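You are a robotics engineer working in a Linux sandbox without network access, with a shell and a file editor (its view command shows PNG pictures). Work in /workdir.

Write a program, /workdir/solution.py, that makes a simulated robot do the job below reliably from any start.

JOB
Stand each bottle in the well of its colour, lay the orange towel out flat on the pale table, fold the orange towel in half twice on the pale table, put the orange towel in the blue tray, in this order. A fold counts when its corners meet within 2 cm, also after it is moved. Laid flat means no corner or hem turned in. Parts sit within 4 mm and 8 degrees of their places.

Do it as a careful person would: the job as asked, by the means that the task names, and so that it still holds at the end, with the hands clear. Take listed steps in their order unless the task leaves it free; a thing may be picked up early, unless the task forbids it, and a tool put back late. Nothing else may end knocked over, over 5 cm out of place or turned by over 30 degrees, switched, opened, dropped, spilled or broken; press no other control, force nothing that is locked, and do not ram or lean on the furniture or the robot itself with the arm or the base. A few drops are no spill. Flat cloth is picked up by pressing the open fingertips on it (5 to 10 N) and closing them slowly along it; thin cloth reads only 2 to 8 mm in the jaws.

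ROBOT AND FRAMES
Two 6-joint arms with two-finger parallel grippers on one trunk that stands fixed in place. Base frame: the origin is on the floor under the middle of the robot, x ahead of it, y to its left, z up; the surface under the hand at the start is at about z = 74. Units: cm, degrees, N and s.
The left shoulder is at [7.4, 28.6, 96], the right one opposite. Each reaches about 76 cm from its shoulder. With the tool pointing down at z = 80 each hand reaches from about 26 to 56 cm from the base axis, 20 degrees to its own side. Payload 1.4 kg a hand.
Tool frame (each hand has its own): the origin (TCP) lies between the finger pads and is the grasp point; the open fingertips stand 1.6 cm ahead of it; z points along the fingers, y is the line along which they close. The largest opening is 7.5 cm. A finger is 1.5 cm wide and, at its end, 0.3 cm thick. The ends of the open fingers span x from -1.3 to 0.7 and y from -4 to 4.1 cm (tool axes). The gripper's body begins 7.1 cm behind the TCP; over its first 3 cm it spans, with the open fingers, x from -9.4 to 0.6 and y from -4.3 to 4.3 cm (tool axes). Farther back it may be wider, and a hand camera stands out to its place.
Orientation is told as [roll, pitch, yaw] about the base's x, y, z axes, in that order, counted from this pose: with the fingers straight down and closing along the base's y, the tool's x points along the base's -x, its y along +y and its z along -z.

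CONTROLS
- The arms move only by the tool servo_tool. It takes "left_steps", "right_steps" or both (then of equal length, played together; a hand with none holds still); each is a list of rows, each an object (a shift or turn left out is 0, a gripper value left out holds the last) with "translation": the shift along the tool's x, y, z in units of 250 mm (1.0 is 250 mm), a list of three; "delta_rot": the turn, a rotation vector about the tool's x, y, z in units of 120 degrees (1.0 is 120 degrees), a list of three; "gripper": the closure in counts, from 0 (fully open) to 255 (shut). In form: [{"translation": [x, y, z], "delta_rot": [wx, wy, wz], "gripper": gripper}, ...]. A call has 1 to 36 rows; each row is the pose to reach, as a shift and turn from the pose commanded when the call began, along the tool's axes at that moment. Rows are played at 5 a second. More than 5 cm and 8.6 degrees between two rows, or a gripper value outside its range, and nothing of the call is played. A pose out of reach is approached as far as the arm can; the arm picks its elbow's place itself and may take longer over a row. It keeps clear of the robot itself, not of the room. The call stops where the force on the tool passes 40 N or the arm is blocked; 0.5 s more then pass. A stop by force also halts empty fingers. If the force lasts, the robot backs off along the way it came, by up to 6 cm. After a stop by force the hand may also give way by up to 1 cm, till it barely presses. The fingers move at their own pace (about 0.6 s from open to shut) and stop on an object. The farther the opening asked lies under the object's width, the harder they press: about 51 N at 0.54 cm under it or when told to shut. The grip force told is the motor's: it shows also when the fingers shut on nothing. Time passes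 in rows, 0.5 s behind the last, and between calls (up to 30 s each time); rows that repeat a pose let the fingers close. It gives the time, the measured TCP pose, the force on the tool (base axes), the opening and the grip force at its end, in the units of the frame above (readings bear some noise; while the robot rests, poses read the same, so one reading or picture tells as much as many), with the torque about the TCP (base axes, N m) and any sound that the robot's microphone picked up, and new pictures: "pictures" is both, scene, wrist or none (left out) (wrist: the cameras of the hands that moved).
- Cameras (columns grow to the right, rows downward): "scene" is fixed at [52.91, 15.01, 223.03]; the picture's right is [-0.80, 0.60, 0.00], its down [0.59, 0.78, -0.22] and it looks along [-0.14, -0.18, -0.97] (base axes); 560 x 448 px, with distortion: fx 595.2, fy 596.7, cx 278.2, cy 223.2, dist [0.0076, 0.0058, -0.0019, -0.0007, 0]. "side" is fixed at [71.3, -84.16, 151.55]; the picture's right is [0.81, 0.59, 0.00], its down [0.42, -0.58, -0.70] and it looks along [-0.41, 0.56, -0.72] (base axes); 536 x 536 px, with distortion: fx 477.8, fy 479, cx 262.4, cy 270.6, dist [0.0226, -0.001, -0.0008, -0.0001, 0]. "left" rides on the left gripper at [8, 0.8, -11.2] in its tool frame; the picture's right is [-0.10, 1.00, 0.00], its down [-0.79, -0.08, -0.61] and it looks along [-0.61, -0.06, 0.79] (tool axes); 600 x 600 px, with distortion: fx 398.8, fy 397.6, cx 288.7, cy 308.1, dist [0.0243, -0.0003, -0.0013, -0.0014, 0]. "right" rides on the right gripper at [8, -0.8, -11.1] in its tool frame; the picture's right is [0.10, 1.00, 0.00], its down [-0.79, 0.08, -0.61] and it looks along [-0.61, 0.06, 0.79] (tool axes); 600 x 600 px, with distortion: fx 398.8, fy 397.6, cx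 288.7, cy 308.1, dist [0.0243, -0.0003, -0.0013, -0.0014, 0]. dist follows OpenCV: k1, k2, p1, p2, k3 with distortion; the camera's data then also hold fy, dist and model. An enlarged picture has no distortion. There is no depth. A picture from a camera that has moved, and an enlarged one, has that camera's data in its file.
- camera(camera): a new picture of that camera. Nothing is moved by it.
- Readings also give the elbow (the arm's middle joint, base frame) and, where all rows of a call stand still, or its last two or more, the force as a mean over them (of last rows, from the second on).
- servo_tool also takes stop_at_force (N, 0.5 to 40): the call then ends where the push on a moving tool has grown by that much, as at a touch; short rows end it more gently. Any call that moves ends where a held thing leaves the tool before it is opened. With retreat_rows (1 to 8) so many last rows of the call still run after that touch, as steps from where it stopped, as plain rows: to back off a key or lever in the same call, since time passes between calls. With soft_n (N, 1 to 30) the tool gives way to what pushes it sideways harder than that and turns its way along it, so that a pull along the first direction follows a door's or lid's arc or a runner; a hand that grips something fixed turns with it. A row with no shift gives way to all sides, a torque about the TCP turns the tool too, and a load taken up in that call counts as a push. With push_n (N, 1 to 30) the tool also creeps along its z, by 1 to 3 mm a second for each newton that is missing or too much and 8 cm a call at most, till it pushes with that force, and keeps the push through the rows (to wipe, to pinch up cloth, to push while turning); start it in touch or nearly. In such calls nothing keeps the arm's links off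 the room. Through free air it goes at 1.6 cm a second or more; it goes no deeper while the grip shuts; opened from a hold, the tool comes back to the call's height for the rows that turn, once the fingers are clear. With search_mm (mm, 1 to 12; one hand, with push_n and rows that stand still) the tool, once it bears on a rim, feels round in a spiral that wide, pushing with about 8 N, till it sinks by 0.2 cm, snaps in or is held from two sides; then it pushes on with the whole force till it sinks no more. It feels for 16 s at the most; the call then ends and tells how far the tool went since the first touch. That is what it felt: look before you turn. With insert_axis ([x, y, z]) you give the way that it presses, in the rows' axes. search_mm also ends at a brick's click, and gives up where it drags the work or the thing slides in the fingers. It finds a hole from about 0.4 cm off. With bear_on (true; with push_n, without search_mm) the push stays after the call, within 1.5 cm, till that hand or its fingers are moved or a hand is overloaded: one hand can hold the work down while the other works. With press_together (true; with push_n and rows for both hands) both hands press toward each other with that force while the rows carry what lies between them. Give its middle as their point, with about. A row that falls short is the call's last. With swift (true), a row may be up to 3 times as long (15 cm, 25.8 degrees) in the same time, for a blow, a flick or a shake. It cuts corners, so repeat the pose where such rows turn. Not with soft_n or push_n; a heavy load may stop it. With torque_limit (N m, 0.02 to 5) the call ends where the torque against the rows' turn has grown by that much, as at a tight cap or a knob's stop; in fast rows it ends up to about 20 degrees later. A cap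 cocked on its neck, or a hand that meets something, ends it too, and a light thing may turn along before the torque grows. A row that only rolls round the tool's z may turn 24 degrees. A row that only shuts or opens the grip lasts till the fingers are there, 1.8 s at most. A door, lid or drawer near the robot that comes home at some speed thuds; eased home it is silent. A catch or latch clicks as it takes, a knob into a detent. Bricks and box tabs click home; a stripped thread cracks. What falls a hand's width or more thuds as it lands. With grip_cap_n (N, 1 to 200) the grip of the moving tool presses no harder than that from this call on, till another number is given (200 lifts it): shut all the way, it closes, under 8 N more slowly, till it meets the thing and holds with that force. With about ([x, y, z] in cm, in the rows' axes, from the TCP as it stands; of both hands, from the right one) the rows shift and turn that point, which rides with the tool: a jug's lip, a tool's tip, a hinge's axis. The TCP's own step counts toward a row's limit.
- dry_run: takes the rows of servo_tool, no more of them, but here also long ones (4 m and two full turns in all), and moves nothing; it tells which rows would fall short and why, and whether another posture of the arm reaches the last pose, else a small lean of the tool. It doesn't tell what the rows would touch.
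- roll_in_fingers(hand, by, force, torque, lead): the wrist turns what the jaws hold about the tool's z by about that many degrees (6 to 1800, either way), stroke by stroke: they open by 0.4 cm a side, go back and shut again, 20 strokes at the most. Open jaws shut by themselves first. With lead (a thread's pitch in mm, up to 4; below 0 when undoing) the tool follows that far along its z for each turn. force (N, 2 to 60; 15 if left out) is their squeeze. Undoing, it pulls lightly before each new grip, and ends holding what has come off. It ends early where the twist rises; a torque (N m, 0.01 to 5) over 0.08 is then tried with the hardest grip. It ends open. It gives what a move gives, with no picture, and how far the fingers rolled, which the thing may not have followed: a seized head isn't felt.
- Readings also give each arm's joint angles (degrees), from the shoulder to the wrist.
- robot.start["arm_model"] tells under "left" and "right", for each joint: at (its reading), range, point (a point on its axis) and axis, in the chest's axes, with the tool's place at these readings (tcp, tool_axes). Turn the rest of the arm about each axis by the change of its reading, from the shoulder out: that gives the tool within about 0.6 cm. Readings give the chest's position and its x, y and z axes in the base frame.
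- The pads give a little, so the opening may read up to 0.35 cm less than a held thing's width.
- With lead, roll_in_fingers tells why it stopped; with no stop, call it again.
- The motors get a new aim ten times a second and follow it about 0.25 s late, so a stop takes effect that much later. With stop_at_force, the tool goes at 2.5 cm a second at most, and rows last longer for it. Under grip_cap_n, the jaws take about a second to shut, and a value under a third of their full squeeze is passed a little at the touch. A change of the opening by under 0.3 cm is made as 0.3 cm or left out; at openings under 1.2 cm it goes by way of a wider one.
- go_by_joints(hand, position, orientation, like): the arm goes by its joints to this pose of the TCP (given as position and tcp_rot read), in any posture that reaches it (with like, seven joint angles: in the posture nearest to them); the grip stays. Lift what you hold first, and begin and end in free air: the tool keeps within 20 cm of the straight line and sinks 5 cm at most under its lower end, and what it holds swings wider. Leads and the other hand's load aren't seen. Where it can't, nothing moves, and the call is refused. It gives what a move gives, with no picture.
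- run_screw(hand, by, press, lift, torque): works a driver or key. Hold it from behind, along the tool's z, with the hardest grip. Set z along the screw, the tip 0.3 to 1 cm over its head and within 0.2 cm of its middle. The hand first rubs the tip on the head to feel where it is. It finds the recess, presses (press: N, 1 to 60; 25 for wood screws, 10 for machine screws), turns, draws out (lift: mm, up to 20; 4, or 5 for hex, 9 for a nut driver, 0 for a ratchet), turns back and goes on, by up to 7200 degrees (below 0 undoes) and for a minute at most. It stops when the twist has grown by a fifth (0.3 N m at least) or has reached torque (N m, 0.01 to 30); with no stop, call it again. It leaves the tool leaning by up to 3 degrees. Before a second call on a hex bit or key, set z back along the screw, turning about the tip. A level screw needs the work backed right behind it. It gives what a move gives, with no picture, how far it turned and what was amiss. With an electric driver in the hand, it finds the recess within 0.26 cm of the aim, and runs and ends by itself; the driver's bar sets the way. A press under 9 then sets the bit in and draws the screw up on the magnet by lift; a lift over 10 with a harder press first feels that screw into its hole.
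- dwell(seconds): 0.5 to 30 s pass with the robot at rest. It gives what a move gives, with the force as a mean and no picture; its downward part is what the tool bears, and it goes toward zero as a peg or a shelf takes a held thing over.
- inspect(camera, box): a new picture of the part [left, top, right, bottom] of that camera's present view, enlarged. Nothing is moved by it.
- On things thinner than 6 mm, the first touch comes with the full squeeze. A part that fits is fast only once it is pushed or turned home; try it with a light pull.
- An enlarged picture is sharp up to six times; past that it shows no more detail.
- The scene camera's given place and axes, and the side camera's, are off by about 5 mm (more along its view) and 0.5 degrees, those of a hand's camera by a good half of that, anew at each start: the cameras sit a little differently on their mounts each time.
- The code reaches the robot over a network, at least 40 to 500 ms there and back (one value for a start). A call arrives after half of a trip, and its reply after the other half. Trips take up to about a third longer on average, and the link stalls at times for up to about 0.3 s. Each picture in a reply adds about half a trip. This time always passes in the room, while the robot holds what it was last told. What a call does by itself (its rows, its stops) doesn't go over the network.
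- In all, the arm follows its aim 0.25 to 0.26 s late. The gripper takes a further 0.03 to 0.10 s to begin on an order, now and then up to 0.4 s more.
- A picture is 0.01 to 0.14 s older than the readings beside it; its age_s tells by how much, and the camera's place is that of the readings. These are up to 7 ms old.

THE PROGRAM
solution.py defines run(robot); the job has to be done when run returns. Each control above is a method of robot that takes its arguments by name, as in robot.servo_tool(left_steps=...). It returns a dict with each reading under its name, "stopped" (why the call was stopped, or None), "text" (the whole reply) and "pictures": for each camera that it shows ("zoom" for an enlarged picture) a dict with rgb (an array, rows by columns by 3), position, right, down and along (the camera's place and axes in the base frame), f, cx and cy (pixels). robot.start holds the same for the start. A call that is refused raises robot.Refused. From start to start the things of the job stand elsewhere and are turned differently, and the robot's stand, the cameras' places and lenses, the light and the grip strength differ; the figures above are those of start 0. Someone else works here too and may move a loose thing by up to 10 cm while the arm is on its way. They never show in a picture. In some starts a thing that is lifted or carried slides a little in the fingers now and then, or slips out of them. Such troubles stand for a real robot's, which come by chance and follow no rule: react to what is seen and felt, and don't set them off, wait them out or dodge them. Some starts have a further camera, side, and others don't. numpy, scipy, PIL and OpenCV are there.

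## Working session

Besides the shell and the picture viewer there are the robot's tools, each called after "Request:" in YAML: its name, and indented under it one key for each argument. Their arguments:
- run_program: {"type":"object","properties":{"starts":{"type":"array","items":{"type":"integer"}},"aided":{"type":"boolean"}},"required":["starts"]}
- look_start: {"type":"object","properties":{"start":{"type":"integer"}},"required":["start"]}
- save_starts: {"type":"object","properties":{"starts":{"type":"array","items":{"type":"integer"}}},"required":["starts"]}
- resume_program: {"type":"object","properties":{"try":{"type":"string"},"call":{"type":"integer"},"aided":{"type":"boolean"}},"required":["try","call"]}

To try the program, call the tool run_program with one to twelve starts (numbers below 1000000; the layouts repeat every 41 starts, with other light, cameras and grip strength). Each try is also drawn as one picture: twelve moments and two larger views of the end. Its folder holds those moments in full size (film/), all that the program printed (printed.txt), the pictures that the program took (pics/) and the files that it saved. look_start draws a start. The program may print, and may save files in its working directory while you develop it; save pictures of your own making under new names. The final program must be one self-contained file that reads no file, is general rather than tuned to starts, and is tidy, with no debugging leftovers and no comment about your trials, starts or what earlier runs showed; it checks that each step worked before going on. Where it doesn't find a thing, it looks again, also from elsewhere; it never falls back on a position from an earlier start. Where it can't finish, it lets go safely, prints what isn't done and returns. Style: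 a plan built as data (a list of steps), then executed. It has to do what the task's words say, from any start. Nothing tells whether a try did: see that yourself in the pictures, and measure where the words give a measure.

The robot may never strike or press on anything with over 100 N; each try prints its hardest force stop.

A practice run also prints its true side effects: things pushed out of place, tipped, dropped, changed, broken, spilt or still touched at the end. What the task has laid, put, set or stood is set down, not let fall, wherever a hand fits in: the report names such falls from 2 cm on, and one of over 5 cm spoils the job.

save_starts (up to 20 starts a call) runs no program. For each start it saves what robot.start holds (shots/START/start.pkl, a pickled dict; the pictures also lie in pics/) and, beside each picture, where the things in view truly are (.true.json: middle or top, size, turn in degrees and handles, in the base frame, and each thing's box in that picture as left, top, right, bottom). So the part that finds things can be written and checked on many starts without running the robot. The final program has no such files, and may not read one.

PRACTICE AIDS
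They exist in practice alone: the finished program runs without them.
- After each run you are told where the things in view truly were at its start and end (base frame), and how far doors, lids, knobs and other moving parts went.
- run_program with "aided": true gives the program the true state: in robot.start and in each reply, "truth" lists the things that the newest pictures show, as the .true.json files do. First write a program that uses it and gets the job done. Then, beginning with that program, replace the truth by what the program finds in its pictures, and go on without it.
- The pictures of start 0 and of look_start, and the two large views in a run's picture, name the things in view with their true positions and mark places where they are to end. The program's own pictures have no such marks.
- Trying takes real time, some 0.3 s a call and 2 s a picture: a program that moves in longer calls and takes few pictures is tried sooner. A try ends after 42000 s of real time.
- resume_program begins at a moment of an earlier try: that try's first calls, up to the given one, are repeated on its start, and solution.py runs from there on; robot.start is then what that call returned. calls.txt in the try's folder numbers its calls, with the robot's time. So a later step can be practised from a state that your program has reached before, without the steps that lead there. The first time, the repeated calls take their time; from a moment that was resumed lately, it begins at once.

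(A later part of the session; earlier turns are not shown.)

```bash
cd /workdir && python3 - <<'E'
s=open('src/p3_calibrate.py').read()
s=s.replace("[1.4, 1.4, 0.6, 0.6]","[1.8, 1.8, 1.3, 0.6]").replace("clear_view(rig, Grid((26, -30), (70, 35), 6).points().reshape(-1, 3))","clear_view(rig, Grid((26, -30), (70, 35), 6).points(), [])")
open('src/p3_calibrate.py','w').write(s)
s=open('src/p2_reach.py').read()
s=s.replace("def clear_view(rig, points, hands=tuple(HANDS)):","def clear_view(rig, points, obstacles, hands=tuple(HANDS)):").replace("forward(hand, best), [])","forward(hand, best), obstacles)")
s=s.replace('''def clear_view(''','''def behind_arms(rig, points):
    return np.any([hidden_by(hand, arm.pose, rig.scene.pose.p, points)
                   for hand, arm in rig.arms.items()], axis=0)


def clear_view(''')
open('src/p2_reach.py','w').write(s)
s=open('src/p1_base.py').read()
s=s.replace('''    def set_jaws(self''','''    def settle(self, hand, goal, tolerance):
        """Make up for what friction and sag leave between a hand and its goal."""
        arm = self.arms[hand]
        for _ in range(4):
            miss, twist = goal.p - arm.pose.p, turn_vector(goal.R @ arm.pose.R.T)
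            if norm(miss * [1, 1, 0.5]) < tolerance and norm(twist) < 12 * tolerance:
                break
            self.go(hand, Pose(arm.aim.p + 0.8 * miss, turn_by(0.6 * twist) @ arm.aim.R))

    def set_jaws(self''')
s=s.replace('''    def shows(self, points''','''    def table_points(self):
        return self.point(np.indices(self.rgb.shape[1::-1]).T, TABLE_Z)

    def shows(self, points''')
open('src/p1_base.py','w').write(s)
s=open('src/p4_see.py').read()
a=s.index('def find_wall');b=s.index('def find_tray')
s=s[:a]+'''def find_wall(view):
    """A frame at the table's left end, where a wall stands; its y points into the wall."""
    wood = morph(mask_from_above(view, wooden(view), TABLE), cv2.MORPH_OPEN, 3)
    top = (patches(wood) or [wood])[0]
    rows = np.arange(30, 200, 5)
    ends = TABLE.point(np.c_[rows, top.shape[1] - top[rows, ::-1].argmax(1)])
    lines = [frame(end, facing) for end in ends for facing in range(-4, 5)]

    def support(line):
        beyond = local(line, ends)[:, 1]
        return np.sum(abs(beyond) < 0.3) - 2 * np.sum(beyond > 1)

    return shifted(max(lines, key=support), [0, 0.7, 0])


'''+s[b:]
s=s.replace("room.wall_y - 0.8","room.wall.p[1] - 0.8").replace("self.wall_y = self.board","self.wall = self.board")
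s=s.replace('''        if self.wall_y:
            boxes["wall"] = slab(frame([40, self.wall_y + 5, 0], 0), np.array([200, 10, 200]))''','''        if self.wall:
            boxes["wall"] = slab(shifted(self.wall, [0, 5, -10]), np.array([200, 10, 200]))''')
open('src/p4_see.py','w').write(s)
E
cat > src/p5_bottles.py <<'E'
# ---------------------------------------------------------------- bottles

GRIP_HEIGHT = 5.2
BOTTLE_SQUEEZE = 30
YAWS = np.arange(0, 360, 15)

# The hand, the tool's pose in the bottle's frame, the jaws' opening and where the bottle goes.
Transfer = namedtuple("Transfer", "hand grip opening place")


def joined(a, b):
    """Pose b, given in the frame of pose a, in the base frame."""
    return Pose(a.p + (a.R @ b.p[..., None])[..., 0], a.R @ b.R)


def inverted(pose):
    return Pose(-pose.p @ pose.R, pose.R.T)


def aloft(pose):
    return Pose(at_height(pose.p, TRAVEL_Z + 2.5), pose.R)


def survey_bench(rig, room):
    """Find the wall, the holder, the board and the bottles; gives the colours not made out."""
    raise_hands(rig, room.obstacles())
    if room.holder:
        extent = np.vstack([bottle.p + circle(9, count=8) for bottle in room.bottles.values()]
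                           + [placed(room.holder.pose, rectangle(28, 10))])
    if not room.holder or len(room.bottles) < len(COLOURS):
        clear_view(rig, Grid((17, 0), (55, 55), 4).points(), room.obstacles())
        view = rig.look(BENCH.corners())
        room.wall = room.wall or find_wall(view)
        points = BENCH.points()
        things = (~mask_from_above(view, wooden(view) | coloured(view, "orange"), BENCH)
                  & (points[..., 0] > 18) & (local(room.wall, points)[..., 1] < -2)
                  & view.shows(points))
        things = points[morph(things, cv2.MORPH_OPEN, 7)][::20]
        things = things[~behind_arms(rig, things)]
        if not len(things):
            raise Trouble("the bottles are not in sight")
        extent = (things[:, None] + circle(6, count=8)).reshape(-1, 3)
    clear_view(rig, extent, room.obstacles())
    view = rig.look(extent)
    room.bottles = {}
    room.holder = find_holder(view)
    room.board = room.board or find_board(view, room.holder)
    for colour in COLOURS:
        try:
            room.bottles[colour] = find_bottle(view, room, colour)
        except Trouble as trouble:
            dbg("survey:", trouble)  #dbg
            continue


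def plan_transfer(rig, room, colour, leans, spins, places, place_costs=0.0, height=GRIP_HEIGHT):
    """The easiest way to take a bottle to one of these places, or None."""
    bottle, plans = room.bottles[colour], []
    obstacles = room.obstacles(but=[colour])

    def cost(hand, poses, opening):
        return sum(awkwardness(rig, hand, Pose(poses.p + share * (aloft(poses).p - poses.p), poses.R),
                               obstacles, opening) * weight
                   for share, weight in ((0, 1), (0.35, 0.2), (1, 0.3)))

    for hand, lean in itertools.product(HANDS, leans):
        grips = Pose(np.tile(height * UP, (len(spins(lean)), 1)), attitude(spins(lean), lean))
        picks = joined(bottle, grips)
        openings = (5.0, 3.8)
        taking = np.array([cost(hand, picks, opening) + 5 - opening for opening in openings])
        if np.isinf(taking.min()):
            continue
        grip = chosen(grips, 0)
        ends = joined(places, grip)
        total = (taking[..., None] + cost(hand, ends, 3.9) + place_costs
                 + (norm(inverse(hand, picks)[:, None] - inverse(hand, ends)) / 200) ** 2)
        wide, k, m = np.unravel_index(total.argmin(), total.shape)
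        place = joined(chosen(ends, m), inverted(chosen(grips, k)))
        plans.append((total.min() + ((lean - np.median(leans)) / 25) ** 2 + 2 * (hand == "right"),
                      Transfer(hand, chosen(grips, k), openings[wide], place)))
    return min(plans, key=lambda plan: plan[0], default=(np.inf, None))


def hiding_bottle(view, colour):
    """What may stand before a bottle in a hand camera's view: fingers and other bottles."""
    dark = ((view.rgb * view.balance).max(-1) < 90) & (norm(tint(view)) < 0.2)
    return np.any([morph(dark, cv2.MORPH_OPEN, 2)]
                  + [morph(coloured(view, other), cv2.MORPH_OPEN, 7)
                     for other in COLOURS if other != colour], axis=0)


def around_bottle(bottle, margin):
    return placed(bottle, [circle(BOTTLE_RADIUS + margin, z)
                           for z in (-margin, BOTTLE_HEIGHT + margin)]).reshape(-1, 3)


def pick_bottle(rig, room, colour, transfer):
    hand, obstacles = transfer.hand, room.obstacles(but=[colour])
    make_way(rig, opposite(hand), room.obstacles())
    approach(rig, {hand: aloft(joined(room.bottles[colour], transfer.grip))}, obstacles,
             opening=transfer.opening)
    view, bottle = rig.hand_view(hand), room.bottles[colour]
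    mask = bottle_mask(view, colour, room.holder, around_bottle(bottle, 2))
    misfit, seen = refit_bottle(view, mask, bottle, hiding_bottle(view, colour))
    dbg("before grip", colour, misfit, seen.p - bottle.p); dbg_bottle(view, mask, seen, room)  #dbg
    if misfit > 0.6 or norm(seen.p - bottle.p) > 1.3:
        raise Trouble(f"the {colour} bottle is not where it was")
    pick = joined(seen, transfer.grip)
    rig.go(hand, shifted(pick, 5 * UP), shifted(pick, 2 * UP), shifted(pick, 0.7 * UP), pick)
    rig.settle(hand, pick, 0.25)
    rig.set_jaws([hand], 0.0, grip_cap_n=BOTTLE_SQUEEZE)
    check_bottle_held(rig, hand, colour)
    grip = joined(inverted(seen), rig.arms[hand].pose)
    del room.bottles[colour]
    rig.go(hand, shifted(pick, 1.5 * UP), aloft(pick))
    return grip


def check_bottle_held(rig, hand, colour):
    if not 2.3 < rig.arms[hand].opening < 3.2:
        raise Trouble(f"the {colour} bottle is not in the {hand} hand")


def measure_grip(rig, room, view, hand, colour, grip):
    """The tool's pose in the frame of the held bottle, as the hand's camera sees it."""
    check_bottle_held(rig, hand, colour)
    tool = rig.arms[hand].pose
    spin = Pose(np.zeros(3), turn("z", bearing(grip.R[:, 1]) - 90))
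    middle = Pose(GRIP_HEIGHT * UP, spin.R)
    guess = joined(joined(tool, inverted(grip)), middle)
    guess = shifted(guess, -local(tool, guess.p)[1] * tool.R[:, 1])
    mask = bottle_mask(view, colour, room.holder, around_bottle(joined(guess, inverted(middle)), 2))
    misfit, seen = fit_outline(view, mask, BOTTLE - middle.p, guess,
                               np.array([0.25, 0.25, 0.25, 1, 4, 0]), hiding_bottle(view, colour))
    dbg("in hand", colour, misfit, local(tool, seen.p), local(tool, guess.p), turn_vector(guess.R.T @ seen.R)); dbg_bottle(view, mask, joined(seen, inverted(middle)), room)  #dbg
    if misfit > 0.3:
        return grip
    return joined(inverted(joined(seen, inverted(middle))), tool)


def release_bottle(rig, room, hand, colour, grip):
    room.bottles[colour] = joined(rig.arms[hand].pose, inverted(grip))
    rig.move({hand: [rig.arms[hand].pose]}, opening=[3.4, 3.9], grip_cap_n=200)
    rig.go(hand, shifted(rig.arms[hand].aim, 2 * UP), shifted(rig.arms[hand].aim, 5 * UP),
           aloft(rig.arms[hand].aim))


def insert_bottle(rig, room, colour):
    """Take a standing bottle to its well."""
    def over_well(height, facing):
        R = room.holder.pose.R
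        return Pose(room.well(colour) + height * R[:, 2], R @ turn("z", facing))

    places = stacked([over_well(-WELL_DEPTH, yaw) for yaw in YAWS])
    cost, transfer = plan_transfer(rig, room, colour, range(-40, 41, 10), lambda lean: YAWS, places)
    if np.isinf(cost):
        raise Trouble(f"no grip takes the {colour} bottle to its well")
    hand, arm = transfer.hand, rig.arms[transfer.hand]
    facing = bearing(transfer.place.R[:, 0] @ room.holder.pose.R)
    dbg("INSERT", colour, cost, hand, transfer.grip.R[:, 2], transfer.opening)  #dbg
    grip = pick_bottle(rig, room, colour, transfer)
    approach(rig, {hand: aloft(joined(transfer.place, grip))}, room.obstacles())
    for _ in range(2):
        view = rig.hand_view(hand)
        room.holder = fit_holder(view, room.holder)
        grip = measure_grip(rig, room, view, hand, colour, grip)
        goal = joined(over_well(0.7, facing), grip)
        if norm(goal.p - arm.pose.p) > 2:
            rig.go(hand, shifted(goal, 4 * UP), shifted(goal, UP), goal)
        rig.settle(hand, goal, 0.1)

    def depth():
        return -local(over_well(0, 0), joined(arm.pose, inverted(grip)).p)[2]

    down = (-room.holder.pose.R[:, 2] @ arm.aim.R).tolist()
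    dbg("aligned", local(over_well(0, 0), joined(arm.pose, inverted(grip)).p))  #dbg
    rig.move({hand: [arm.aim]}, rest=3, push_n=3, insert_axis=down)
    dbg("pushed", local(over_well(0, 0), joined(arm.pose, inverted(grip)).p))  #dbg
    if depth() < 1.5:
        rig.move({hand: [arm.aim]}, rest=3, push_n=6, search_mm=5, insert_axis=down)
        dbg("searched", local(over_well(0, 0), joined(arm.pose, inverted(grip)).p))  #dbg
    rig.hand_view(hand)  #dbg
    if depth() < 1.5:
        raise Trouble(f"the {colour} bottle does not go into its well")
    release_bottle(rig, room, hand, colour, grip)


def free_spots(room, colour, radius):
    """Level places with room for a bottle, and a cost for each."""
    spots = Grid((22, -6), (58, 56), 3).points().reshape(-1, 3)
    grounds = room.ground(spots[:, None] + circle(radius + 1.2, count=12))
    spots = at_height(spots, grounds[:, 0])
    gap = np.min([box_distance(box, spots + 2 * UP)
                  for box in room.obstacles(but=[colour, "board"])] + [room.off_towel(spots)], axis=0)
    cost = (4 * np.clip(1 - (gap - radius) / 7, 0, 1) ** 2
            + (norm(spots - room.bottles[colour].p) / 40) ** 2)
    fit = (np.ptp(grounds, axis=1) == 0) & (gap > radius + 2)
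    return spots[fit], cost[fit]


def stand_bottle(rig, room, colour):
    """Stand a lying bottle on a free spot; where no grip allows that, lay it down elsewhere."""
    spots, costs = free_spots(room, colour, BOTTLE_RADIUS)
    spot, yaw = combinations(np.argsort(costs)[:90:2], YAWS[::2]).astype(int)
    places = Pose(spots[spot], turn_by(yaw[:, None] * UP))
    cost, transfer = min((plan_transfer(rig, room, colour, sign * np.arange(35, 61, 5),
                                        lambda lean: [180 * (lean < 0)], places, costs[spot], 4.6)
                          for sign in (1, -1)), key=lambda plan: plan[0])
    if np.isinf(cost):
        spots, costs = free_spots(room, colour, BOTTLE_HEIGHT / 2)
        places = [lying_pose(spot, facing) for spot in spots[np.argsort(costs)[:90:3]]
                  for facing in YAWS[::2]]
        again = joined(stacked(places), Pose(4.6 * UP, attitude(180, -50)))
        later = awkwardness(rig, "left", again, room.obstacles(but=[colour]), 5.0)
        cost, transfer = min((plan_transfer(rig, room, colour, sign * np.arange(60, 121, 15),
                                            lambda lean: [180 * (lean < 0)], stacked(places),
                                            2 * later, 3.0)
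                              for sign in (1, -1)), key=lambda plan: plan[0])
    if np.isinf(cost):
        raise Trouble(f"the {colour} bottle lies where no hand can take it")
    hand, arm = transfer.hand, rig.arms[transfer.hand]
    dbg("STAND", colour, cost, hand, transfer.grip.R[:, 2], transfer.opening, transfer.place.p, stands(transfer.place))  #dbg
    grip = pick_bottle(rig, room, colour, transfer)
    approach(rig, {hand: aloft(joined(transfer.place, grip))}, room.obstacles())
    grip = measure_grip(rig, room, rig.hand_view(hand), hand, colour, grip)
    goal = shifted(joined(transfer.place, grip), 0.7 * UP)
    rig.go(hand, shifted(goal, 4 * UP), shifted(goal, UP), goal)
    rig.move({hand: [arm.aim]}, rest=1, push_n=2, insert_axis=(-UP @ arm.aim.R).tolist())
    dbg("set down", joined(arm.pose, inverted(grip)).p - transfer.place.p)  #dbg
    release_bottle(rig, room, hand, colour, grip)
    room.bottles[colour] = Pose(at_height(room.bottles[colour].p, transfer.place.p[2]),
                                transfer.place.R)


E
python3 - <<'E'
s=open('/workdir/src/p2_reach.py').read()
s=s.replace('''def hidden_by(''','''def make_way(rig, hand, obstacles):
    """Rest a raised hand on its own side, unless it is there already."""
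    if HANDS[hand] * rig.arms[hand].pose.p[1] < 25:
        rest = max(RESTING[hand], key=lambda q: -abs(q[0] - 40 * HANDS[hand]))
        approach(rig, {hand: forward(hand, rest)}, obstacles)


def hidden_by(''')
open('/workdir/src/p2_reach.py','w').write(s)
s=open('/workdir/src/p4_see.py').read()
s=s.replace('''        self.bottles = {}

''','''        self.bottles = {}
        self.cloth = np.zeros((0, 3))

    def off_towel(self, points):
        return np.min(norm(points[:, None] - self.cloth), axis=1, initial=99)

''')
open('/workdir/src/p4_see.py','w').write(s)
s=open('/workdir/src/p5_bottles.py').read()
s=s.replace('''        things = (~mask''','''        cloth = mask_from_above(view, coloured(view, "orange"), BENCH)
        room.cloth = points[morph(cloth, cv2.MORPH_OPEN, 7)][::40]
        things = (~mask''')
open('/workdir/src/p5_bottles.py','w').write(s)
E
cat >> src/dbg.py <<'E'
def dbg_bottle(view, mask, pose, room):
    im = view.rgb.copy(); im[morph(mask, cv2.MORPH_GRADIENT, 1) & mask] = (0, 255, 255)
    cv2.polylines(im, [cv2.convexHull(np.round(view.pixel(placed(pose, BOTTLE))).astype(np.int32))], True, (255, 0, 255), 1)
    for w in WELLS: cv2.polylines(im, [np.round(np.clip(view.pixel(placed(room.holder.pose, w + circle(2.125))), -9000, 9000)).astype(np.int32)], True, (0, 0, 0), 1)
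    dbg_img('b', im)
E
cat > src/tb.py <<'E'
def run(robot):
    _take_truth(robot.start);rig=Rig(robot);room=Room()
    calibrate(rig);save_cal(rig)
    survey_bench(rig,room)
    for colour in sorted(room.bottles,key=lambda c:not stands(room.bottles[c])):
        try:
            for _ in range(2):
                if not stands(room.bottles[colour]): stand_bottle(rig,room,colour)
            insert_bottle(rig,room,colour)
        except Trouble as e:
            dbg('TROUBLE',e);print(e)
            if rig.arms['left'].opening<3.3: break
            raise_hands(rig,room.obstacles())
    survey_bench(rig,room)
E
sed -i 's/room.wall_y=find_wall(w)/room.wall=find_wall(w)/; s/(room.wall_y-off\[1\])/(room.wall.p[1]-off[1])/; s/if room.wall_y: poly(.*/if room.wall: poly(placed(room.wall,[[-60,0,0],[60,0,0]]),(255,0,0))/' dev/s1.py
python3 dev/build.py tb && python3 dev/s1.py z | grep 006_
cat > dev/b1.py <<'E'
# offline: bottle plans from truth on all saved starts
import sys,time; sys.path.insert(0,'/workdir/dev')
from fake import *
import common
def true_room(s):
    T=common.truth(s);room=Room();h=T['white bottle holder']
    room.holder=Holder(frame(np.array(h['centre'])+1.4*UP,h['yaw']),dict(zip(COLOURS,WELLS)))
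    b=T['small project board'];room.board=frame(at_height(b['centre'],74),b['yaw'])
    v=View.of(load(s)['pictures']['scene']);v.balance=WOOD/wood_grain(v)[2];room.wall=find_wall(v)
    t=T.get('blue tray') or T.get('towel tray')
    if t: room.tray=frame(at_height(t.get('centre',t.get('top')),74),t['yaw']+90)
    for c in COLOURS:
        t=T.get(c+' treatment bottle')
        if not t: continue
        if t['centre'][2]>77: room.bottles[c]=frame(at_height(t['centre'],74.9),0)
        else:
            d=t['yaw']+90
            if heading(d)@(np.array(t['centre'])-b['centre'])<0: d+=180
            room.bottles[c]=lying_pose(t['centre'],d)
    return room
if __name__=='__main__':
    class Stop(Exception): pass
    def pick(rig,room,colour,tr): room.bottles[colour]=tr.place;raise Stop
    sol.pick_bottle=pick;out=[]
    sol.dbg=lambda *a:out.append('%s%s %.1f%s %d%s'%(a[0][0],a[1][0],a[2],'' if a[3]=='left' else 'R',round(np.degrees(np.arccos(-a[4][2]))),'n' if a[5]<4 else ''))
    for s in map(int,sys.argv[1:]) if sys.argv[1:] else range(30):
        room=true_room(s);rig=Rig(Fake(s));out.clear();t=time.time()
        for c in sorted(room.bottles,key=lambda c:not stands(room.bottles[c])):
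            for k in range(3):
                if room.seated(c): break
                try: (insert_bottle if stands(room.bottles[c]) else stand_bottle)(rig,room,c)
                except Stop: pass
                except Trouble as e: out.append(str(e));break
        print(s,'wall %.0f'%room.wall.p[1],' | '.join(out),'%.1fs'%(time.time()-t))
E
python3 dev/b1.py
```

```text
1521 lines
006_start1 wall 49.8 off [ 0.65 -0.33] board 0.1 -1 r 0.04 p 0.06 y 0.34 b 0.11 g 0.11 tray [ 0.17 -0.15] 3.4s
006_start3 wall 44.2 off [-0.49  1.5 ] board 0.5 2 r 0.39 p 0.66 y 0.56 b 0.60 g 0.61 tray [2.44 1.99] 4.2s
006_start7 wall 49.9 off [ 1.2  -0.72] board 0.6 -3 r 0.22 p 0.28 y 0.31 b 0.33 g 0.21 tray [ 0.71 -0.24] 3.8s
006_start22 wall 50.0 off [-0.82 -0.31] board 0.2 0 r 0.17 p 0.33 y 0.14 b 0.36 g 0.36 tray [-1.56 -0.74] 4.2s
006_start27 wall 59.9 off [-0.09  0.52] board 0.2 0 r 0.17 p 0.31 y 0.14 b 0.23 g 0.18 tray [0.51 0.84] 4.0s
0 wall 48 Ip 1.6 0 | Iy 1.6 0 | Ib 2.2 0 | the red bottle lies where no hand can take it | the green bottle lies where no hand can take it 0.9s
1 wall 50 Ir 1.7 0 | Iy 1.6 0 | Ib 1.6 0 | Sp 3.9 105 | Sp 1.1 50 | Ip 1.9 10 | Sg 1.9 105 | Sg 0.6 50 | Ig 1.6 0 2.4s
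2 wall 50 Ir 1.6 0 | Iy 1.6 0 | Ig 1.6 0 | Sp 2.2 105 | Sp 0.6 50 | Ip 1.9 10 | Sb 2.0 105 | Sb 0.6 50 | Ib 1.9 10 2.0s
3 wall 46 Ir 1.6 0 | Ip 1.9 0 | Iy 1.6 0 | Ig 1.6 0 | Sb 0.5 90 | Sb 0.8 50 | Ib 2.6 20 1.7s
4 wall 50 Ir 1.6 0 | Ib 1.9 10 | Ig 1.7 0 | Sp 2.9 105 | Sp 0.9 50 | Ip 1.6 0 | Sy 2.5 105 | Sy 0.7 50 | Iy 1.9 10 2.7s/workdir/dev/b1.py:25: RuntimeWarning: invalid value encountered in arccos
  sol.dbg=lambda *a:out.append('%s%s %.1f%s %d%s'%(a[0][0],a[1][0],a[2],'' if a[3]=='left' else 'R',round(np.degrees(np.arccos(-a[4][2]))),'n' if a[5]<4 else ''))
Traceback (most recent call last):
  File "/workdir/dev/b1.py", line 31, in <module>
    try: (insert_bottle if stands(room.bottles[c]) else stand_bottle)(rig,room,c)
         ~~~~~~~~~~~~~~~~~~~~~~~~~~~~~~~~~~~~~~~~~~~~~~~~~~~~~~~~~~~~^^^^^^^^^^^^
  File "/workdir/dev/sol.py", line 1249, in insert_bottle
    dbg("INSERT", colour, cost, hand, transfer.grip.R[:, 2], transfer.opening)  #dbg
    ~~~^^^^^^^^^^^^^^^^^^^^^^^^^^^^^^^^^^^^^^^^^^^^^^^^^^^^^^^^^^^^^^^^^^^^^^^
  File "/workdir/dev/b1.py", line 25, in <lambda>
    sol.dbg=lambda *a:out.append('%s%s %.1f%s %d%s'%(a[0][0],a[1][0],a[2],'' if a[3]=='left' else 'R',round(np.degrees(np.arccos(-a[4][2]))),'n' if a[5]<4 else ''))
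                                                                                                      ~~~~~^^^^^^^^^^^^^^^^^^^^^^^^^^^^^^^^^
ValueError: cannot convert float NaN to integer
```

```bash
cd /workdir && sed -i 's/np.arccos(-a\[4\]\[2\])/np.arccos(np.clip(-a[4][2],-1,1))/' dev/b1.py && python3 dev/b1.py | grep -E "no |[0-9][0-9]\.[0-9] " ; python3 - <<'E'
import sys; sys.path.insert(0,'dev')
from b1 import *
room=true_room(0);rig=Rig(Fake(0))
for c,b in room.bottles.items(): print(c,placed(b,4*UP),b.R[:,2])
print(room.board)
for c in ('red','green'):
  for lean in (75,90,105,120,135,-75,-90,-105,-120,-135):
    P=joined(room.bottles[c],Pose(3*UP,attitude(180*(lean<0),lean)))
    ce,r=arm_balls('left',P,hand_balls(3.8))
    print(c,lean,rig.arms['left'].joints_for(P),np.array([(box_distance(b,ce)-r).min() for b in OWN_BODY+room.obstacles([c])]),clearance('left',P,[],3.8))
E
```

```text
0 wall 48 Ip 1.6 0 | Iy 1.6 0 | Ib 2.2 0 | the red bottle lies where no hand can take it | the green bottle lies where no hand can take it 1.1s
21 wall 49 Ip 1.6 0 | the red bottle lies where no hand can take it | Sy 2.9R 50 | Iy 1.8 0 | Sb 2.9R 50 | Ib 2.1 10 | the green bottle lies where no hand can take it 1.2s
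red [20.2  16.4  75.45] [-0.99 -0.14  0.  ]
purple [28.6 22.1 78.9] [0. 0. 1.]
yellow [28.9 11.7 78.9] [0. 0. 1.]
blue [32.5 32.6 78.9] [0. 0. 1.]
green [20.4  13.5  75.45] [-1.   -0.09  0.  ]
Pose(p=array([34.1, 22.2, 74. ]), R=array([[ 0.03,  1.  ,  0.  ],
       [-1.  ,  0.03, -0.  ],
       [-0.  ,  0.  ,  1.  ]]))
red 75 [ -65.36   12.69  163.02   -0.29   14.39 -107.19] [-4.08 13.57  5.75  5.77 14.49 -1.16 21.24 13.22  2.33 46.38] -4.080656796126803
red 90 [ -52.41    9.69  157.21   12.89   -0.   -119.59] [-4.85 14.9   3.82  4.9  12.45 -1.04 19.26  9.64  2.68 46.04] -4.849999999999992
red 105 [ -41.43   14.49  148.05   27.23  -11.36 -131.55] [-3.03 16.81  2.93  3.59 11.05 -1.01 19.84  5.86  2.69 45.54] -3.0315965246407304
red 120 [ -33.15   24.19  136.75   42.59  -19.25 -142.88] [-0.64 19.25  1.97  1.91 10.59 -1.04 21.16  1.93  2.49 45.  ] -0.6379551225848594
red 135 [ -27.29   36.49  124.2    58.74  -24.15 -153.41] [ 2.06 21.93  0.76  0.64 10.66 -1.06 22.27 -1.88  0.65 44.49] 1.554163056034267
red -75 [-41.66  10.29 154.09   5.44  11.4   48.68] [-3.47 12.27  1.05  1.27 10.94 -1.05 18.61 10.04  2.07 44.68] -3.472601838056889
red -90 [-33.32  18.38 143.94  17.45   0.    41.32] [-0.75 14.62 -1.15  0.22  9.58 -1.   19.82  7.21  1.72 44.03] -0.75
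red -105 [-27.41  29.29 132.4   30.55  -8.64  34.48] [ 1.13 17.64 -0.89 -0.07  8.9  -1.01 21.02  4.59  1.02 43.56] 1.134377164767983
red -120 [-23.41  41.73 119.95  44.63 -15.13  27.87] [ 2.96 21.12 -1.45 -0.13  8.63 -1.05 21.93  2.91  0.23 43.32] 2.3585879880048424
red -135 [-20.85  55.04 106.9   59.51 -19.98  21.28] [ 4.64 24.66 -1.56  0.05  8.62 -1.24 22.56  1.67 -1.47 43.29] -0.47426406871193194
green 75 [ -68.17   15.74  157.55    2.06   14.38 -107.39] [-4.08 12.16 -1.17  7.67  4.79 17.21 22.65 13.14  2.33 43.7 ] -4.080656796126803
green 90 [ -56.75   13.39  151.82   14.57   -0.   -118.25] [-4.85 13.74 -1.05  6.21  3.   15.59 20.94  9.57  2.69 43.35] -4.849999999999992
green 105 [ -46.72   17.78  142.9    28.62  -11.75 -129.25] [-2.86 15.7  -1.01  5.4   1.66 14.55 21.47  5.79  2.71 42.68] -2.8640168119458416
green 120 [ -38.86   26.85  131.75   44.02  -20.31 -140.23] [-0.29 18.19 -1.05  3.91  0.65 14.26 22.89  1.88  2.5  41.98] -0.2899070467891036
green 135 [ -33.11   38.69  119.15   60.53  -25.92 -150.98] [ 2.42 20.91 -1.07  2.81 -0.25 13.96 24.26 -2.02  0.65 41.49] 1.554163056034267
green -75 [-46.94  13.93 148.79   7.55  11.78  50.97] [-3.47 10.78 -1.06  3.04  0.42 13.71 20.25 10.07  2.08 41.63] -3.472601838056889
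green -90 [-39.02  21.41 138.87  19.47   0.    44.02] [-0.75 13.23 -1.01  1.94 -1.49 12.7  21.48  7.23  1.73 40.8 ] -0.75
green -105 [-33.23  31.76 127.46  32.56  -9.24  37.27] [ 1.13 16.35 -1.02  2.11 -1.67 12.24 22.86  4.6   1.03 40.2 ] 1.134377164767983
green -120 [-29.2   43.82 114.98  46.78 -16.36  30.48] [ 3.07 19.92 -1.06  1.82 -2.35 12.07 24.04  2.93  0.23 39.88] 2.3585879880048424
green -135 [-26.58  56.94 101.7   61.99 -21.77  23.5 ] [ 4.87 23.66 -1.26  1.82 -1.77 12.07 24.95  1.54 -1.47 39.46] -0.47426406871193194
```

```bash
cd /workdir && python3 - <<'E'
s=open('/workdir/src/p5_bottles.py').read()
s=s.replace('''def stand_bottle(rig, room, colour):
    """Stand a lying bottle on a free spot; where no grip allows that, lay it down elsewhere."""
''','''def part_bottles(rig, room, colour):
    """Open the fingers in the groove between a lying bottle and its neighbour."""
    middles = {name: placed(bottle, 3 * UP) for name, bottle in room.bottles.items()
               if not stands(bottle)}
    pair = sorted(middles, key=lambda name: norm(middles[name] - middles[colour]))[:2]
    groove = np.mean([middles[name] for name in pair], axis=0) + 1.05 * UP
    flip, lean = combinations((0, 180), range(-40, 41, 10))
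    poses = tip_pose(groove, attitude(bearing(room.bottles[colour].R[:, 2]) + flip, lean))
    costs = {hand: awkwardness(rig, hand, poses, room.obstacles(but=pair), 3.0) + (lean / 25) ** 2
             for hand in HANDS}
    hand = min(HANDS, key=lambda name: costs[name].min())
    if not 2 < norm(middles[pair[0]] - middles[pair[-1]]) < 4.8 or np.isinf(costs[hand].min()):
        raise Trouble(f"the {colour} bottle lies where no hand can take it")
    pose = chosen(poses, costs[hand].argmin())
    make_way(rig, opposite(hand), room.obstacles())
    approach(rig, {hand: aloft(pose)}, room.obstacles(), opening=0.0)
    rig.go(hand, shifted(pose, 4 * UP), shifted(pose, 1.2 * UP))
    rig.settle(hand, shifted(pose, 1.2 * UP), 0.2)
    pose = shifted(rig.arms[hand].aim, -1.2 * UP)
    rig.go(hand, pose, opening=[0, 0, 1.3, 1.7, 2.1, 2.5, 2.9], loaded=True)
    rig.hand_view(hand)  #dbg
    rig.go(hand, aloft(pose))
    survey_bench(rig, room)


def stand_bottle(rig, room, colour):
    """Stand a lying bottle on a free spot; where no grip allows that, lay it down elsewhere."""
''')
s=s.replace('''    if np.isinf(cost):
        raise Trouble(f"the {colour} bottle lies where no hand can take it")
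    hand, arm''','''    if np.isinf(cost):
        return part_bottles(rig, room, colour)
    hand, arm''')
open('/workdir/src/p5_bottles.py','w').write(s)
E
sed -i 's/for _ in range(2):/for _ in range(3):/' src/tb.py; python3 dev/build.py tb
```

```text
1546 lines
```

Request:
run_program:
  starts: [0,7,22]
  aided: true

```text
start 0: the program ran to its end; ended at 88 s after 48 calls; force stops 0; side effects: tb yellow is still touched; picture: runs/027_start0/film.png
truly, at the start (base frame, cm): white bottle holder middle [39.1, 22.4, 76.3], turned -88.0 degrees; green treatment bottle middle [20.4, 13.5, 75.4], turned 95.0 degrees; blue treatment bottle middle [32.5, 32.6, 78.9], turned 27.0 degrees; yellow treatment bottle middle [28.9, 11.7, 78.9], turned -88.0 degrees; purple treatment bottle middle [28.6, 22.1, 78.9], turned -88.0 degrees; red treatment bottle middle [20.2, 16.4, 75.4], turned -82.0 degrees; orange towel middle [33.4, -22.4, 76.4], its own corners [[42.5, -24.1, 74.3], [39.5, -13.2, 74.3], [32.8, -9.0, 74.3], [20.2, -30.2, 74.5]], 28% lying open; pale table top [50.0, -29.2, 74.0], turned 90.0 degrees; towel tray top [32.7, -45.9, 74.4], turned -67.0 degrees; small project board middle [34.1, 22.2, 74.4], turned -88.0 degrees; blue tray middle [32.7, -45.9, 75.7], turned -67.0 degrees
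truly, at the end (base frame, cm): white bottle holder middle [39.0, 22.3, 76.3], turned -88.0 degrees; green treatment bottle middle [20.4, 13.5, 75.4], turned 95.0 degrees; blue treatment bottle middle [32.5, 32.6, 78.9], turned 27.0 degrees; yellow treatment bottle middle [18.1, 7.7, 98.1], turned 152.0 degrees; purple treatment bottle middle [39.4, 17.4, 79.4], turned -87.0 degrees; red treatment bottle middle [20.2, 16.4, 75.4], turned -82.0 degrees; orange towel middle [33.4, -22.4, 76.4], its own corners [[42.5, -24.1, 74.3], [39.5, -13.2, 74.3], [32.8, -9.0, 74.3], [20.2, -30.2, 74.5]], 28% lying open; pale table top [50.0, -29.2, 74.0], turned 90.0 degrees; towel tray top [32.7, -45.9, 74.4], turned -67.0 degrees; blue tray middle [32.7, -45.9, 75.7], turned -67.0 degrees; small project board middle [34.1, 22.2, 74.4], turned -88.0 degrees
the yellow bottle is not in the left hand

start 7: the program ran to its end; ended at 217 s after 105 calls; force stops 0; side effects: tb blue is still touched; picture: runs/027_start7/film.png
truly, at the start (base frame, cm): white bottle holder middle [42.7, 35.1, 76.3], turned -106.0 degrees; green treatment bottle middle [45.7, 15.0, 78.9], turned -13.0 degrees; blue treatment bottle middle [23.2, 35.1, 75.4], turned -89.0 degrees; yellow treatment bottle middle [23.2, 19.1, 75.4], turned 93.0 degrees; purple treatment bottle middle [34.3, 10.3, 78.9], turned -41.0 degrees; red treatment bottle middle [32.0, 28.0, 78.9], turned -87.0 degrees; orange towel middle [42.6, -12.8, 76.1], its own corners [[52.1, -14.5, 74.3], [46.8, -3.7, 74.3], [40.5, 0.1, 76.6], [30.2, -21.7, 74.5]], 30% lying open; pale table top [55.0, -29.2, 74.0], turned 90.0 degrees; towel tray top [38.4, -48.6, 74.4], turned -89.0 degrees; small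 project board middle [37.8, 23.1, 74.4], turned -87.0 degrees; blue tray middle [38.4, -48.6, 75.7], turned -89.0 degrees
truly, at the end (base frame, cm): white bottle holder middle [42.7, 35.0, 76.3], turned -106.0 degrees; green treatment bottle middle [45.4, 44.4, 79.4], turned 28.0 degrees; blue treatment bottle middle [17.1, 8.9, 98.7], turned 151.0 degrees; yellow treatment bottle middle [24.2, 6.6, 75.5], turned -2.0 degrees; purple treatment bottle middle [41.6, 30.5, 79.4], turned -1.0 degrees; red treatment bottle middle [40.2, 25.7, 79.4], turned -91.0 degrees; orange towel middle [42.6, -12.8, 76.1], its own corners [[52.1, -14.5, 74.3], [46.8, -3.7, 74.3], [40.5, 0.1, 76.6], [30.2, -21.7, 74.5]], 30% lying open; pale table top [55.0, -29.2, 74.0], turned 90.0 degrees; towel tray top [38.4, -48.6, 74.4], turned -89.0 degrees; blue tray middle [38.4, -48.6, 75.7], turned -89.0 degrees; small project board middle [37.8, 23.0, 74.4], turned -87.0 degrees
stopped in row 4 (left hand): the arm was blocked; the commanded pose is now the measured one
out of reach
out of reach

start 22: the program ran to its end; ended at 85 s after 50 calls; force stops 0; side effects: none; picture: runs/027_start22/film.png
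truly, at the start (base frame, cm): white bottle holder middle [39.7, 33.8, 76.3], turned 101.0 degrees; green treatment bottle middle [32.6, 8.0, 78.9], turned -40.0 degrees; blue treatment bottle middle [30.3, 32.9, 78.9], turned 127.0 degrees; yellow treatment bottle middle [30.7, 22.9, 78.9], turned 11.0 degrees; purple treatment bottle middle [42.0, 14.0, 78.9], turned -60.0 degrees; red treatment bottle middle [23.6, 14.7, 75.4], turned 90.0 degrees; orange towel middle [42.7, -13.0, 76.3], its own corners [[52.0, -13.4, 74.3], [46.7, -2.8, 74.3], [36.7, -0.6, 77.9], [33.2, -24.0, 74.3]], 27% lying open; pale table top [55.0, -29.2, 74.0], turned 90.0 degrees; towel tray top [44.6, -51.5, 74.4], turned -110.0 degrees; small project board middle [37.1, 20.6, 74.4], turned -90.0 degrees; blue tray middle [44.6, -51.5, 75.7], turned -110.0 degrees
truly, at the end (base frame, cm): white bottle holder middle [39.6, 33.9, 76.3], turned 101.0 degrees; green treatment bottle middle [32.6, 8.0, 78.9], turned -40.0 degrees; blue treatment bottle middle [30.3, 32.9, 78.9], turned 127.0 degrees; yellow treatment bottle middle [30.6, 22.8, 78.9], turned 18.0 degrees; purple treatment bottle middle [38.7, 39.0, 79.0], turned -18.0 degrees; red treatment bottle middle [23.6, 14.7, 75.4], turned 90.0 degrees; orange towel middle [42.7, -13.0, 76.3], its own corners [[52.0, -13.4, 74.3], [46.7, -2.8, 74.3], [36.7, -0.6, 77.9], [33.2, -24.0, 74.3]], 27% lying open; pale table top [55.0, -29.2, 74.0], turned 90.0 degrees; towel tray top [44.6, -51.5, 74.4], turned -110.0 degrees; blue tray middle [44.6, -51.5, 75.7], turned -110.0 degrees; small project board middle [37.1, 20.6, 74.4], turned -90.0 degrees
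stopped in row 3 (left hand): the held thing left the tool; the commanded pose is now the measured one
```

```bash
cd /workdir; cat > dev/lg.sh <<'E'
#!/bin/bash
# lg.sh run [from to]: log lines between two calls
awk -v a=${2:-0} -v b=${3:-9999} '{n=substr($1,2)+0; if ($0 ~ /^\[[0-9]+ /) keep=(n>=a&&n<=b); if (keep) print}' /workdir/runs/$1/log.txt | sed "s/np.float64//g; s/array//g; s/, 'insert_axis': \[[^]]*\]//; s/; the commanded pose is now the measured one//; s/  */ /g; s/\[ /[/g" | sed -E 's/([0-9]\.[0-9]{2})[0-9]+/\1/g' | cut -c1-${W:-230}
E
chmod +x dev/lg.sh; dev/lg.sh 027_start0 21; echo; dev/lg.sh 027_start22 21 48
```

```text
[21 24s] calibration [5, 5] [0.72 1.05 -1.39 -0.18] cost 40.74
[22 28s] mv l tip [8.57 3.9 98.34] err [0.29 -0.17 0.3 ] 0.2 F [0.3 2.3 -2.2] w 0.0 
[24 28s] holder fit 1300 1300 0.08 [-0.07 -0.03 -0. -0. 0.02 -0.09]
[24 28s] bottle red [(1.6), (0.08), (0.27)] [25.43 16.49 75.45] [-1. -0.1 0. ]
[24 28s] bottle purple [(0.17), (2.04), (1.94)] [29.97 21.47 74.9 ] [0. 0. 1.]
[24 28s] bottle yellow [(0.12), (2.02), (1.86)] [29.97 11.05 74.9 ] [0. 0. 1.]
[24 28s] bottle blue [(0.44), (2.18), (2.21)] [34.2 32. 74.9] [0. 0. 1.]
[24 28s] bottle green [(1.5), (0.14), (0.29)] [25.55 13.57 75.45] [-1. -0.07 0. ]
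[24 28s] INSERT purple 1.6 left [0. 0. -1.] 5.0
[25 37s] mv r tip [22.83 -49.85 97.94] err [0.11 0.08 -0.09] 0.28 F [-0.4 1.4 -1.2] w 0.0 
[26 42s] mv l tip [29.73 21.98 88.61] err [-0.31 0.38 -0.29] 0.34 F [-1.4 -0.5 0.6] w 5.0 
[27 42s] before grip purple 0.17 [0.17 0.12 0. ]
[28 44s] mv l tip [30.09 21.48 78.66] err [-0.09 -0.2 0.15] 0.31 F [-0.1 0.3 1.3] w 5.0 
[29 46s] mv l tip [30.11 21.45 78.63] err [-0.1 -0.21 0.12] 0.33 F [2.3 0.5 -0.3] w 2.74 {'grip_cap_n': 30} 
[30 47s] mv l tip [30.25 21.57 88.93] err [0.07 -0.1 0.03] 0.32 F [-0.2 0.5 -1.8] w 2.74 
[31 48s] mv l tip [40.65 16.38 89.21] err [0.1 -0.14 0.3 ] 0.22 F [-2.4 0.9 -1.2] w 2.74 
[32 48s] holder fit 987 987 0.1 [0.08 -0.03 -0.05 -0.02 0.33 -0.25]
[32 48s] in hand purple 0.04 [0.11 -0.13 0.23] [-0.23 0. 0.13] [-0.58 -2.72 0. ]
[33 51s] mv l tip [40.72 16.84 82.39] err [0.19 0. 0.19] 0.21 F [0.3 -0.6 -0.3] w 2.74 
[34 52s] mv l tip [40.5 16.84 82.16] err [0.11 -0. 0.1 ] 0.37 F [-0.6 0.4 0. ] w 2.74 
[35 52s] holder fit 932 949 0.11 [0.16 0.01 -0.03 -0.11 0.03 0.08]
[35 52s] in hand purple 0.03 [0.18 -0.13 0.15] [0.11 0. 0.23] [0.53 -0.13 -0. ]
[36 53s] mv l tip [40.6 16.92 82.08] err [0.03 0.02 0.07] 0.5 F [1.7 -0.5 -1.1] w 2.74 
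[36 53s] aligned [0.03 0.12 0.68]
[37 55s] mv l tip [40.59 16.89 81.68] err [-0.02 0. -0.33] 0.46 F [0.6 -0.1 -0.2] w 2.74 {'push_n': 3} 
[37 55s] pushed [0.01 0.13 0.29]
[38 74s] mv l tip [40.31 16.69 79.23] err [-0.41 -0.17 -2.52] 2.2 F [3.6 0.6 5.8] w 2.74 {'push_n': 6, 'search_mm': 5} ['the left tool went since the first touch: [-0.15, -0.14, 0.02]']
[38 74s] searched [-0.23 0.24 -2.16]
[40 76s] mv l tip [39.93 16.9 79.04] err [-0.46 0.19 -0.21] 1.04 F [1.6 -1.4 -0.2] w 3.96 {'grip_cap_n': 200} 
[41 77s] mv l tip [39.44 16.88 88.82] err [-0.49 -0.03 -0.06] 0.94 F [-1.1 0.3 -0.8] w 3.92 
[41 77s] INSERT yellow 1.59 left [0. 0. -1.] 5.0
[42 79s] mv l tip [30.3 11.01 89.23] err [0.27 -0.11 0.33] 0.35 F [0.7 0. 0.6] w 5.03 
[43 79s] before grip yellow 0.1 [0.24 -0.05 0. ]
[44 81s] mv l tip [30.31 10.88 78.72] err [0.04 -0.18 0.22] 0.37 F [0.5 0.3 0.8] w 5.03 
[45 82s] mv l tip [30.42 10.91 78.64] err [0.12 -0.13 0.14] 0.34 F [-2.3 1. 0.1] w 3.26 {'grip_cap_n': 30} 
[45 82s] TROUBLE the yellow bottle is not in the left hand
[46 84s] mv l tip [27.64 7.99 88.22] err [0.3 -0.04 0.22] 0.33 F [0.7 -0.4 -1.8] w 2.81 
[47 88s] mv l tip [19.25 7.52 98.05] err [0.22 0.05 0.02] 0.36 F [0.1 -0.8 -0.3] w 2.81 
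[48 88s] holder fit 1322 1322 0.08 [-0.08 -0.09 -0. -0. 0.02 -0.13]
[48 88s] bottle red [(1.68), (0.05), (0.22)] [25.43 16.45 75.45] [-1. -0.09 0. ]
[48 88s] bottle purple [(0.18), (1.87), (1.81)] [40.56 16.2 74.9 ] [0. 0. 1.]
[48 88s] survey: the yellow bottle is not in sight
[48 88s] bottle blue [(0.43), (2.43), (2.33)] [34.23 32.02 74.9 ] [0. 0. 1.]
[48 88s] bottle green [(1.51), (0.13), (0.28)] [25.57 13.53 75.45] [-1. -0.06 0. ]

[21 22s] calibration [5, 5] [-2.01 -0.34 -0.43 -0.62] cost 43.53
[22 26s] mv l tip [19.04 7.41 98.09] err [0.04 -0.08 0.06] 0.21 F [-0.3 1.3 -1.4] w 0.0 
[24 26s] holder fit 1730 1730 0.1 [-0.09 -0.08 -0.01 -0. 0.14 -0.11]
[24 26s] bottle red [(1.44), (0.11), (0.26)] [26.64 14.44 75.45] [-1. 0.01 0. ]
[24 26s] bottle purple [(0.21), (2.21), (2.15)] [40.95 13.52 74.9 ] [0. 0. 1.]
[24 26s] bottle yellow [(0.12), (1.99), (1.88)] [29.75 22.6 74.9 ] [0. 0. 1.]
[24 26s] bottle blue [(0.52), (2.36), (2.28)] [29.15 32.54 74.9 ] [0. 0. 1.]
[24 26s] bottle green [(0.24), (2.0), (1.95)] [31.43 7.59 74.9 ] [0. 0. 1.]
[24 26s] INSERT purple 1.62 left [0. 0. -1.] 5.0
[25 34s] mv r tip [22.8 -49.79 98.04] err [0.11 0.12 0.02] 0.25 F [-1.5 2.2 -2.8] w 0.0 
[26 37s] mv l tip [40.91 13.47 89. ] err [-0.06 0.05 0.1 ] 0.39 F [-2.5 2. -0.8] w 5.04 
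[27 37s] before grip purple 0.2 [0.07 -0.04 0. ]
[28 39s] mv l tip [41. 13.34 78.76] err [-0.04 -0.05 0.26] 0.35 F [-3.2 1.4 0.9] w 5.04 
[29 40s] mv l tip [40.98 13.35 78.63] err [-0.04 -0.05 0.14] 0.18 F [-0.1 -0.8 0. ] w 2.73 {'grip_cap_n': 30} 
[30 42s] mv l tip [41.23 13.4 88.69] err [0.19 0.01 -0.21] 0.47 F [0.1 0.4 -1.1] w 2.73 
[31 44s] mv l tip [38.09 38.07 89.02] err [-0.04 -0.08 0.12] 0.27 F [2.1 -0.6 0.7] w 2.73 
[32 44s] holder fit 1794 1794 0.1 [-0.19 -0.04 0.02 0.09 3.33 0.56]
[32 44s] in hand purple 0.04 [0.01 -0.05 0.19] [0.02 0. 0.13] [-0.46 -3.78 0. ]
[33 46s] mv l tip [37.79 38.6 82.15] err [-0.05 0.07 0.27] 0.37 F [0. -0.1 0.4] w 2.73 
[34 47s] mv l tip [37.85 38.52 81.87] err [-0.02 0.06 0.19] 0.26 F [-1.5 -0.6 0.1] w 2.73 
[35 47s] holder fit 1436 1442 0.11 [-0.14 0.16 -0.01 0.01 0.26 0.11]
[35 47s] in hand purple 0.03 [-0.01 -0.04 0.23] [0.01 0. 0.19] [0.2 0.83 0. ]
[36 48s] mv l tip [37.69 38.66 81.81] err [-0.03 0.07 0.1 ] 0.45 F [3.1 0.2 -1.1] w 2.73 
[36 48s] aligned [0.01 0.02 0.6 ]
[37 50s] mv l tip [37.69 38.64 81.43] err [-0.02 0.05 -0.29] 0.45 F [0.1 -0.2 0.6] w 2.73 {'push_n': 3} 
[37 50s] pushed [0.02 0.02 0.22]
[38 70s] mv l tip [37.36 38.53 78.62] err [-0.36 -0.09 -2.83] 2.02 F [1.5 -0.3 7. ] w 2.73 {'push_n': 6, 'search_mm': 5} ['the left tool went since the first touch: [-0.27, 0.02, -0.01]']
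[38 70s] searched [0.11 0.24 -2.59]
[40 71s] mv l tip [36.66 38.54 78.34] err [-0.69 0.03 -0.28] 0.09 F [2.3 -0.7 -0.7] w 3.95 {'grip_cap_n': 200} 
[41 72s] mv l tip [36.7 38.37 88.7 ] err [0.07 -0.17 -0.2 ] 0.3 F [-0.2 0.2 -0.4] w 3.95 
[41 72s] INSERT yellow 1.61 left [0. 0. -1.] 5.0
[42 76s] mv l tip [29.4 22.48 88.93] err [-0.28 -0.04 0.03] 0.59 F [1.1 -1.3 -0.2] w 5.04 
[43 76s] before grip yellow 0.12 [0.03 -0.02 0. ]
[44 78s] mv l tip [29.57 22.21 78.46] err [-0.14 -0.3 -0.04] 0.54 F [-0.5 -0.4 0.6] w 5.04 
[45 79s] mv l tip [29.72 22.58 78.49] err [-0.1 -0.16 -0.04] 0.23 F [-1.1 0. -0.9] w 5.04 
[46 80s] mv l tip [29.67 22.63 78.56] err [-0.14 -0.12 0.04] 0.23 F [1.3 0. 0. ] w 2.77 {'grip_cap_n': 30} 
[47 82s] mv l tip [29.56 22.57 88.9 ] err [-0.16 0.06 0.01] 0.33 F [0.6 0.1 -2. ] w 1.01 stopped in row 3 (left hand): the held thing left the tool 
[47 82s] TROUBLE stopped in row 3 (left hand): the held thing left the tool
[48 84s] mv l tip [18.78 7.52 97.96] err [-0.22 0.02 -0.07] 0.16 F [-0.9 2. -2.8] w 0.0 
```

```bash
cd /workdir && python3 dev/m.py 027_start7 5 350 d0
```

```text
14 pictures
```

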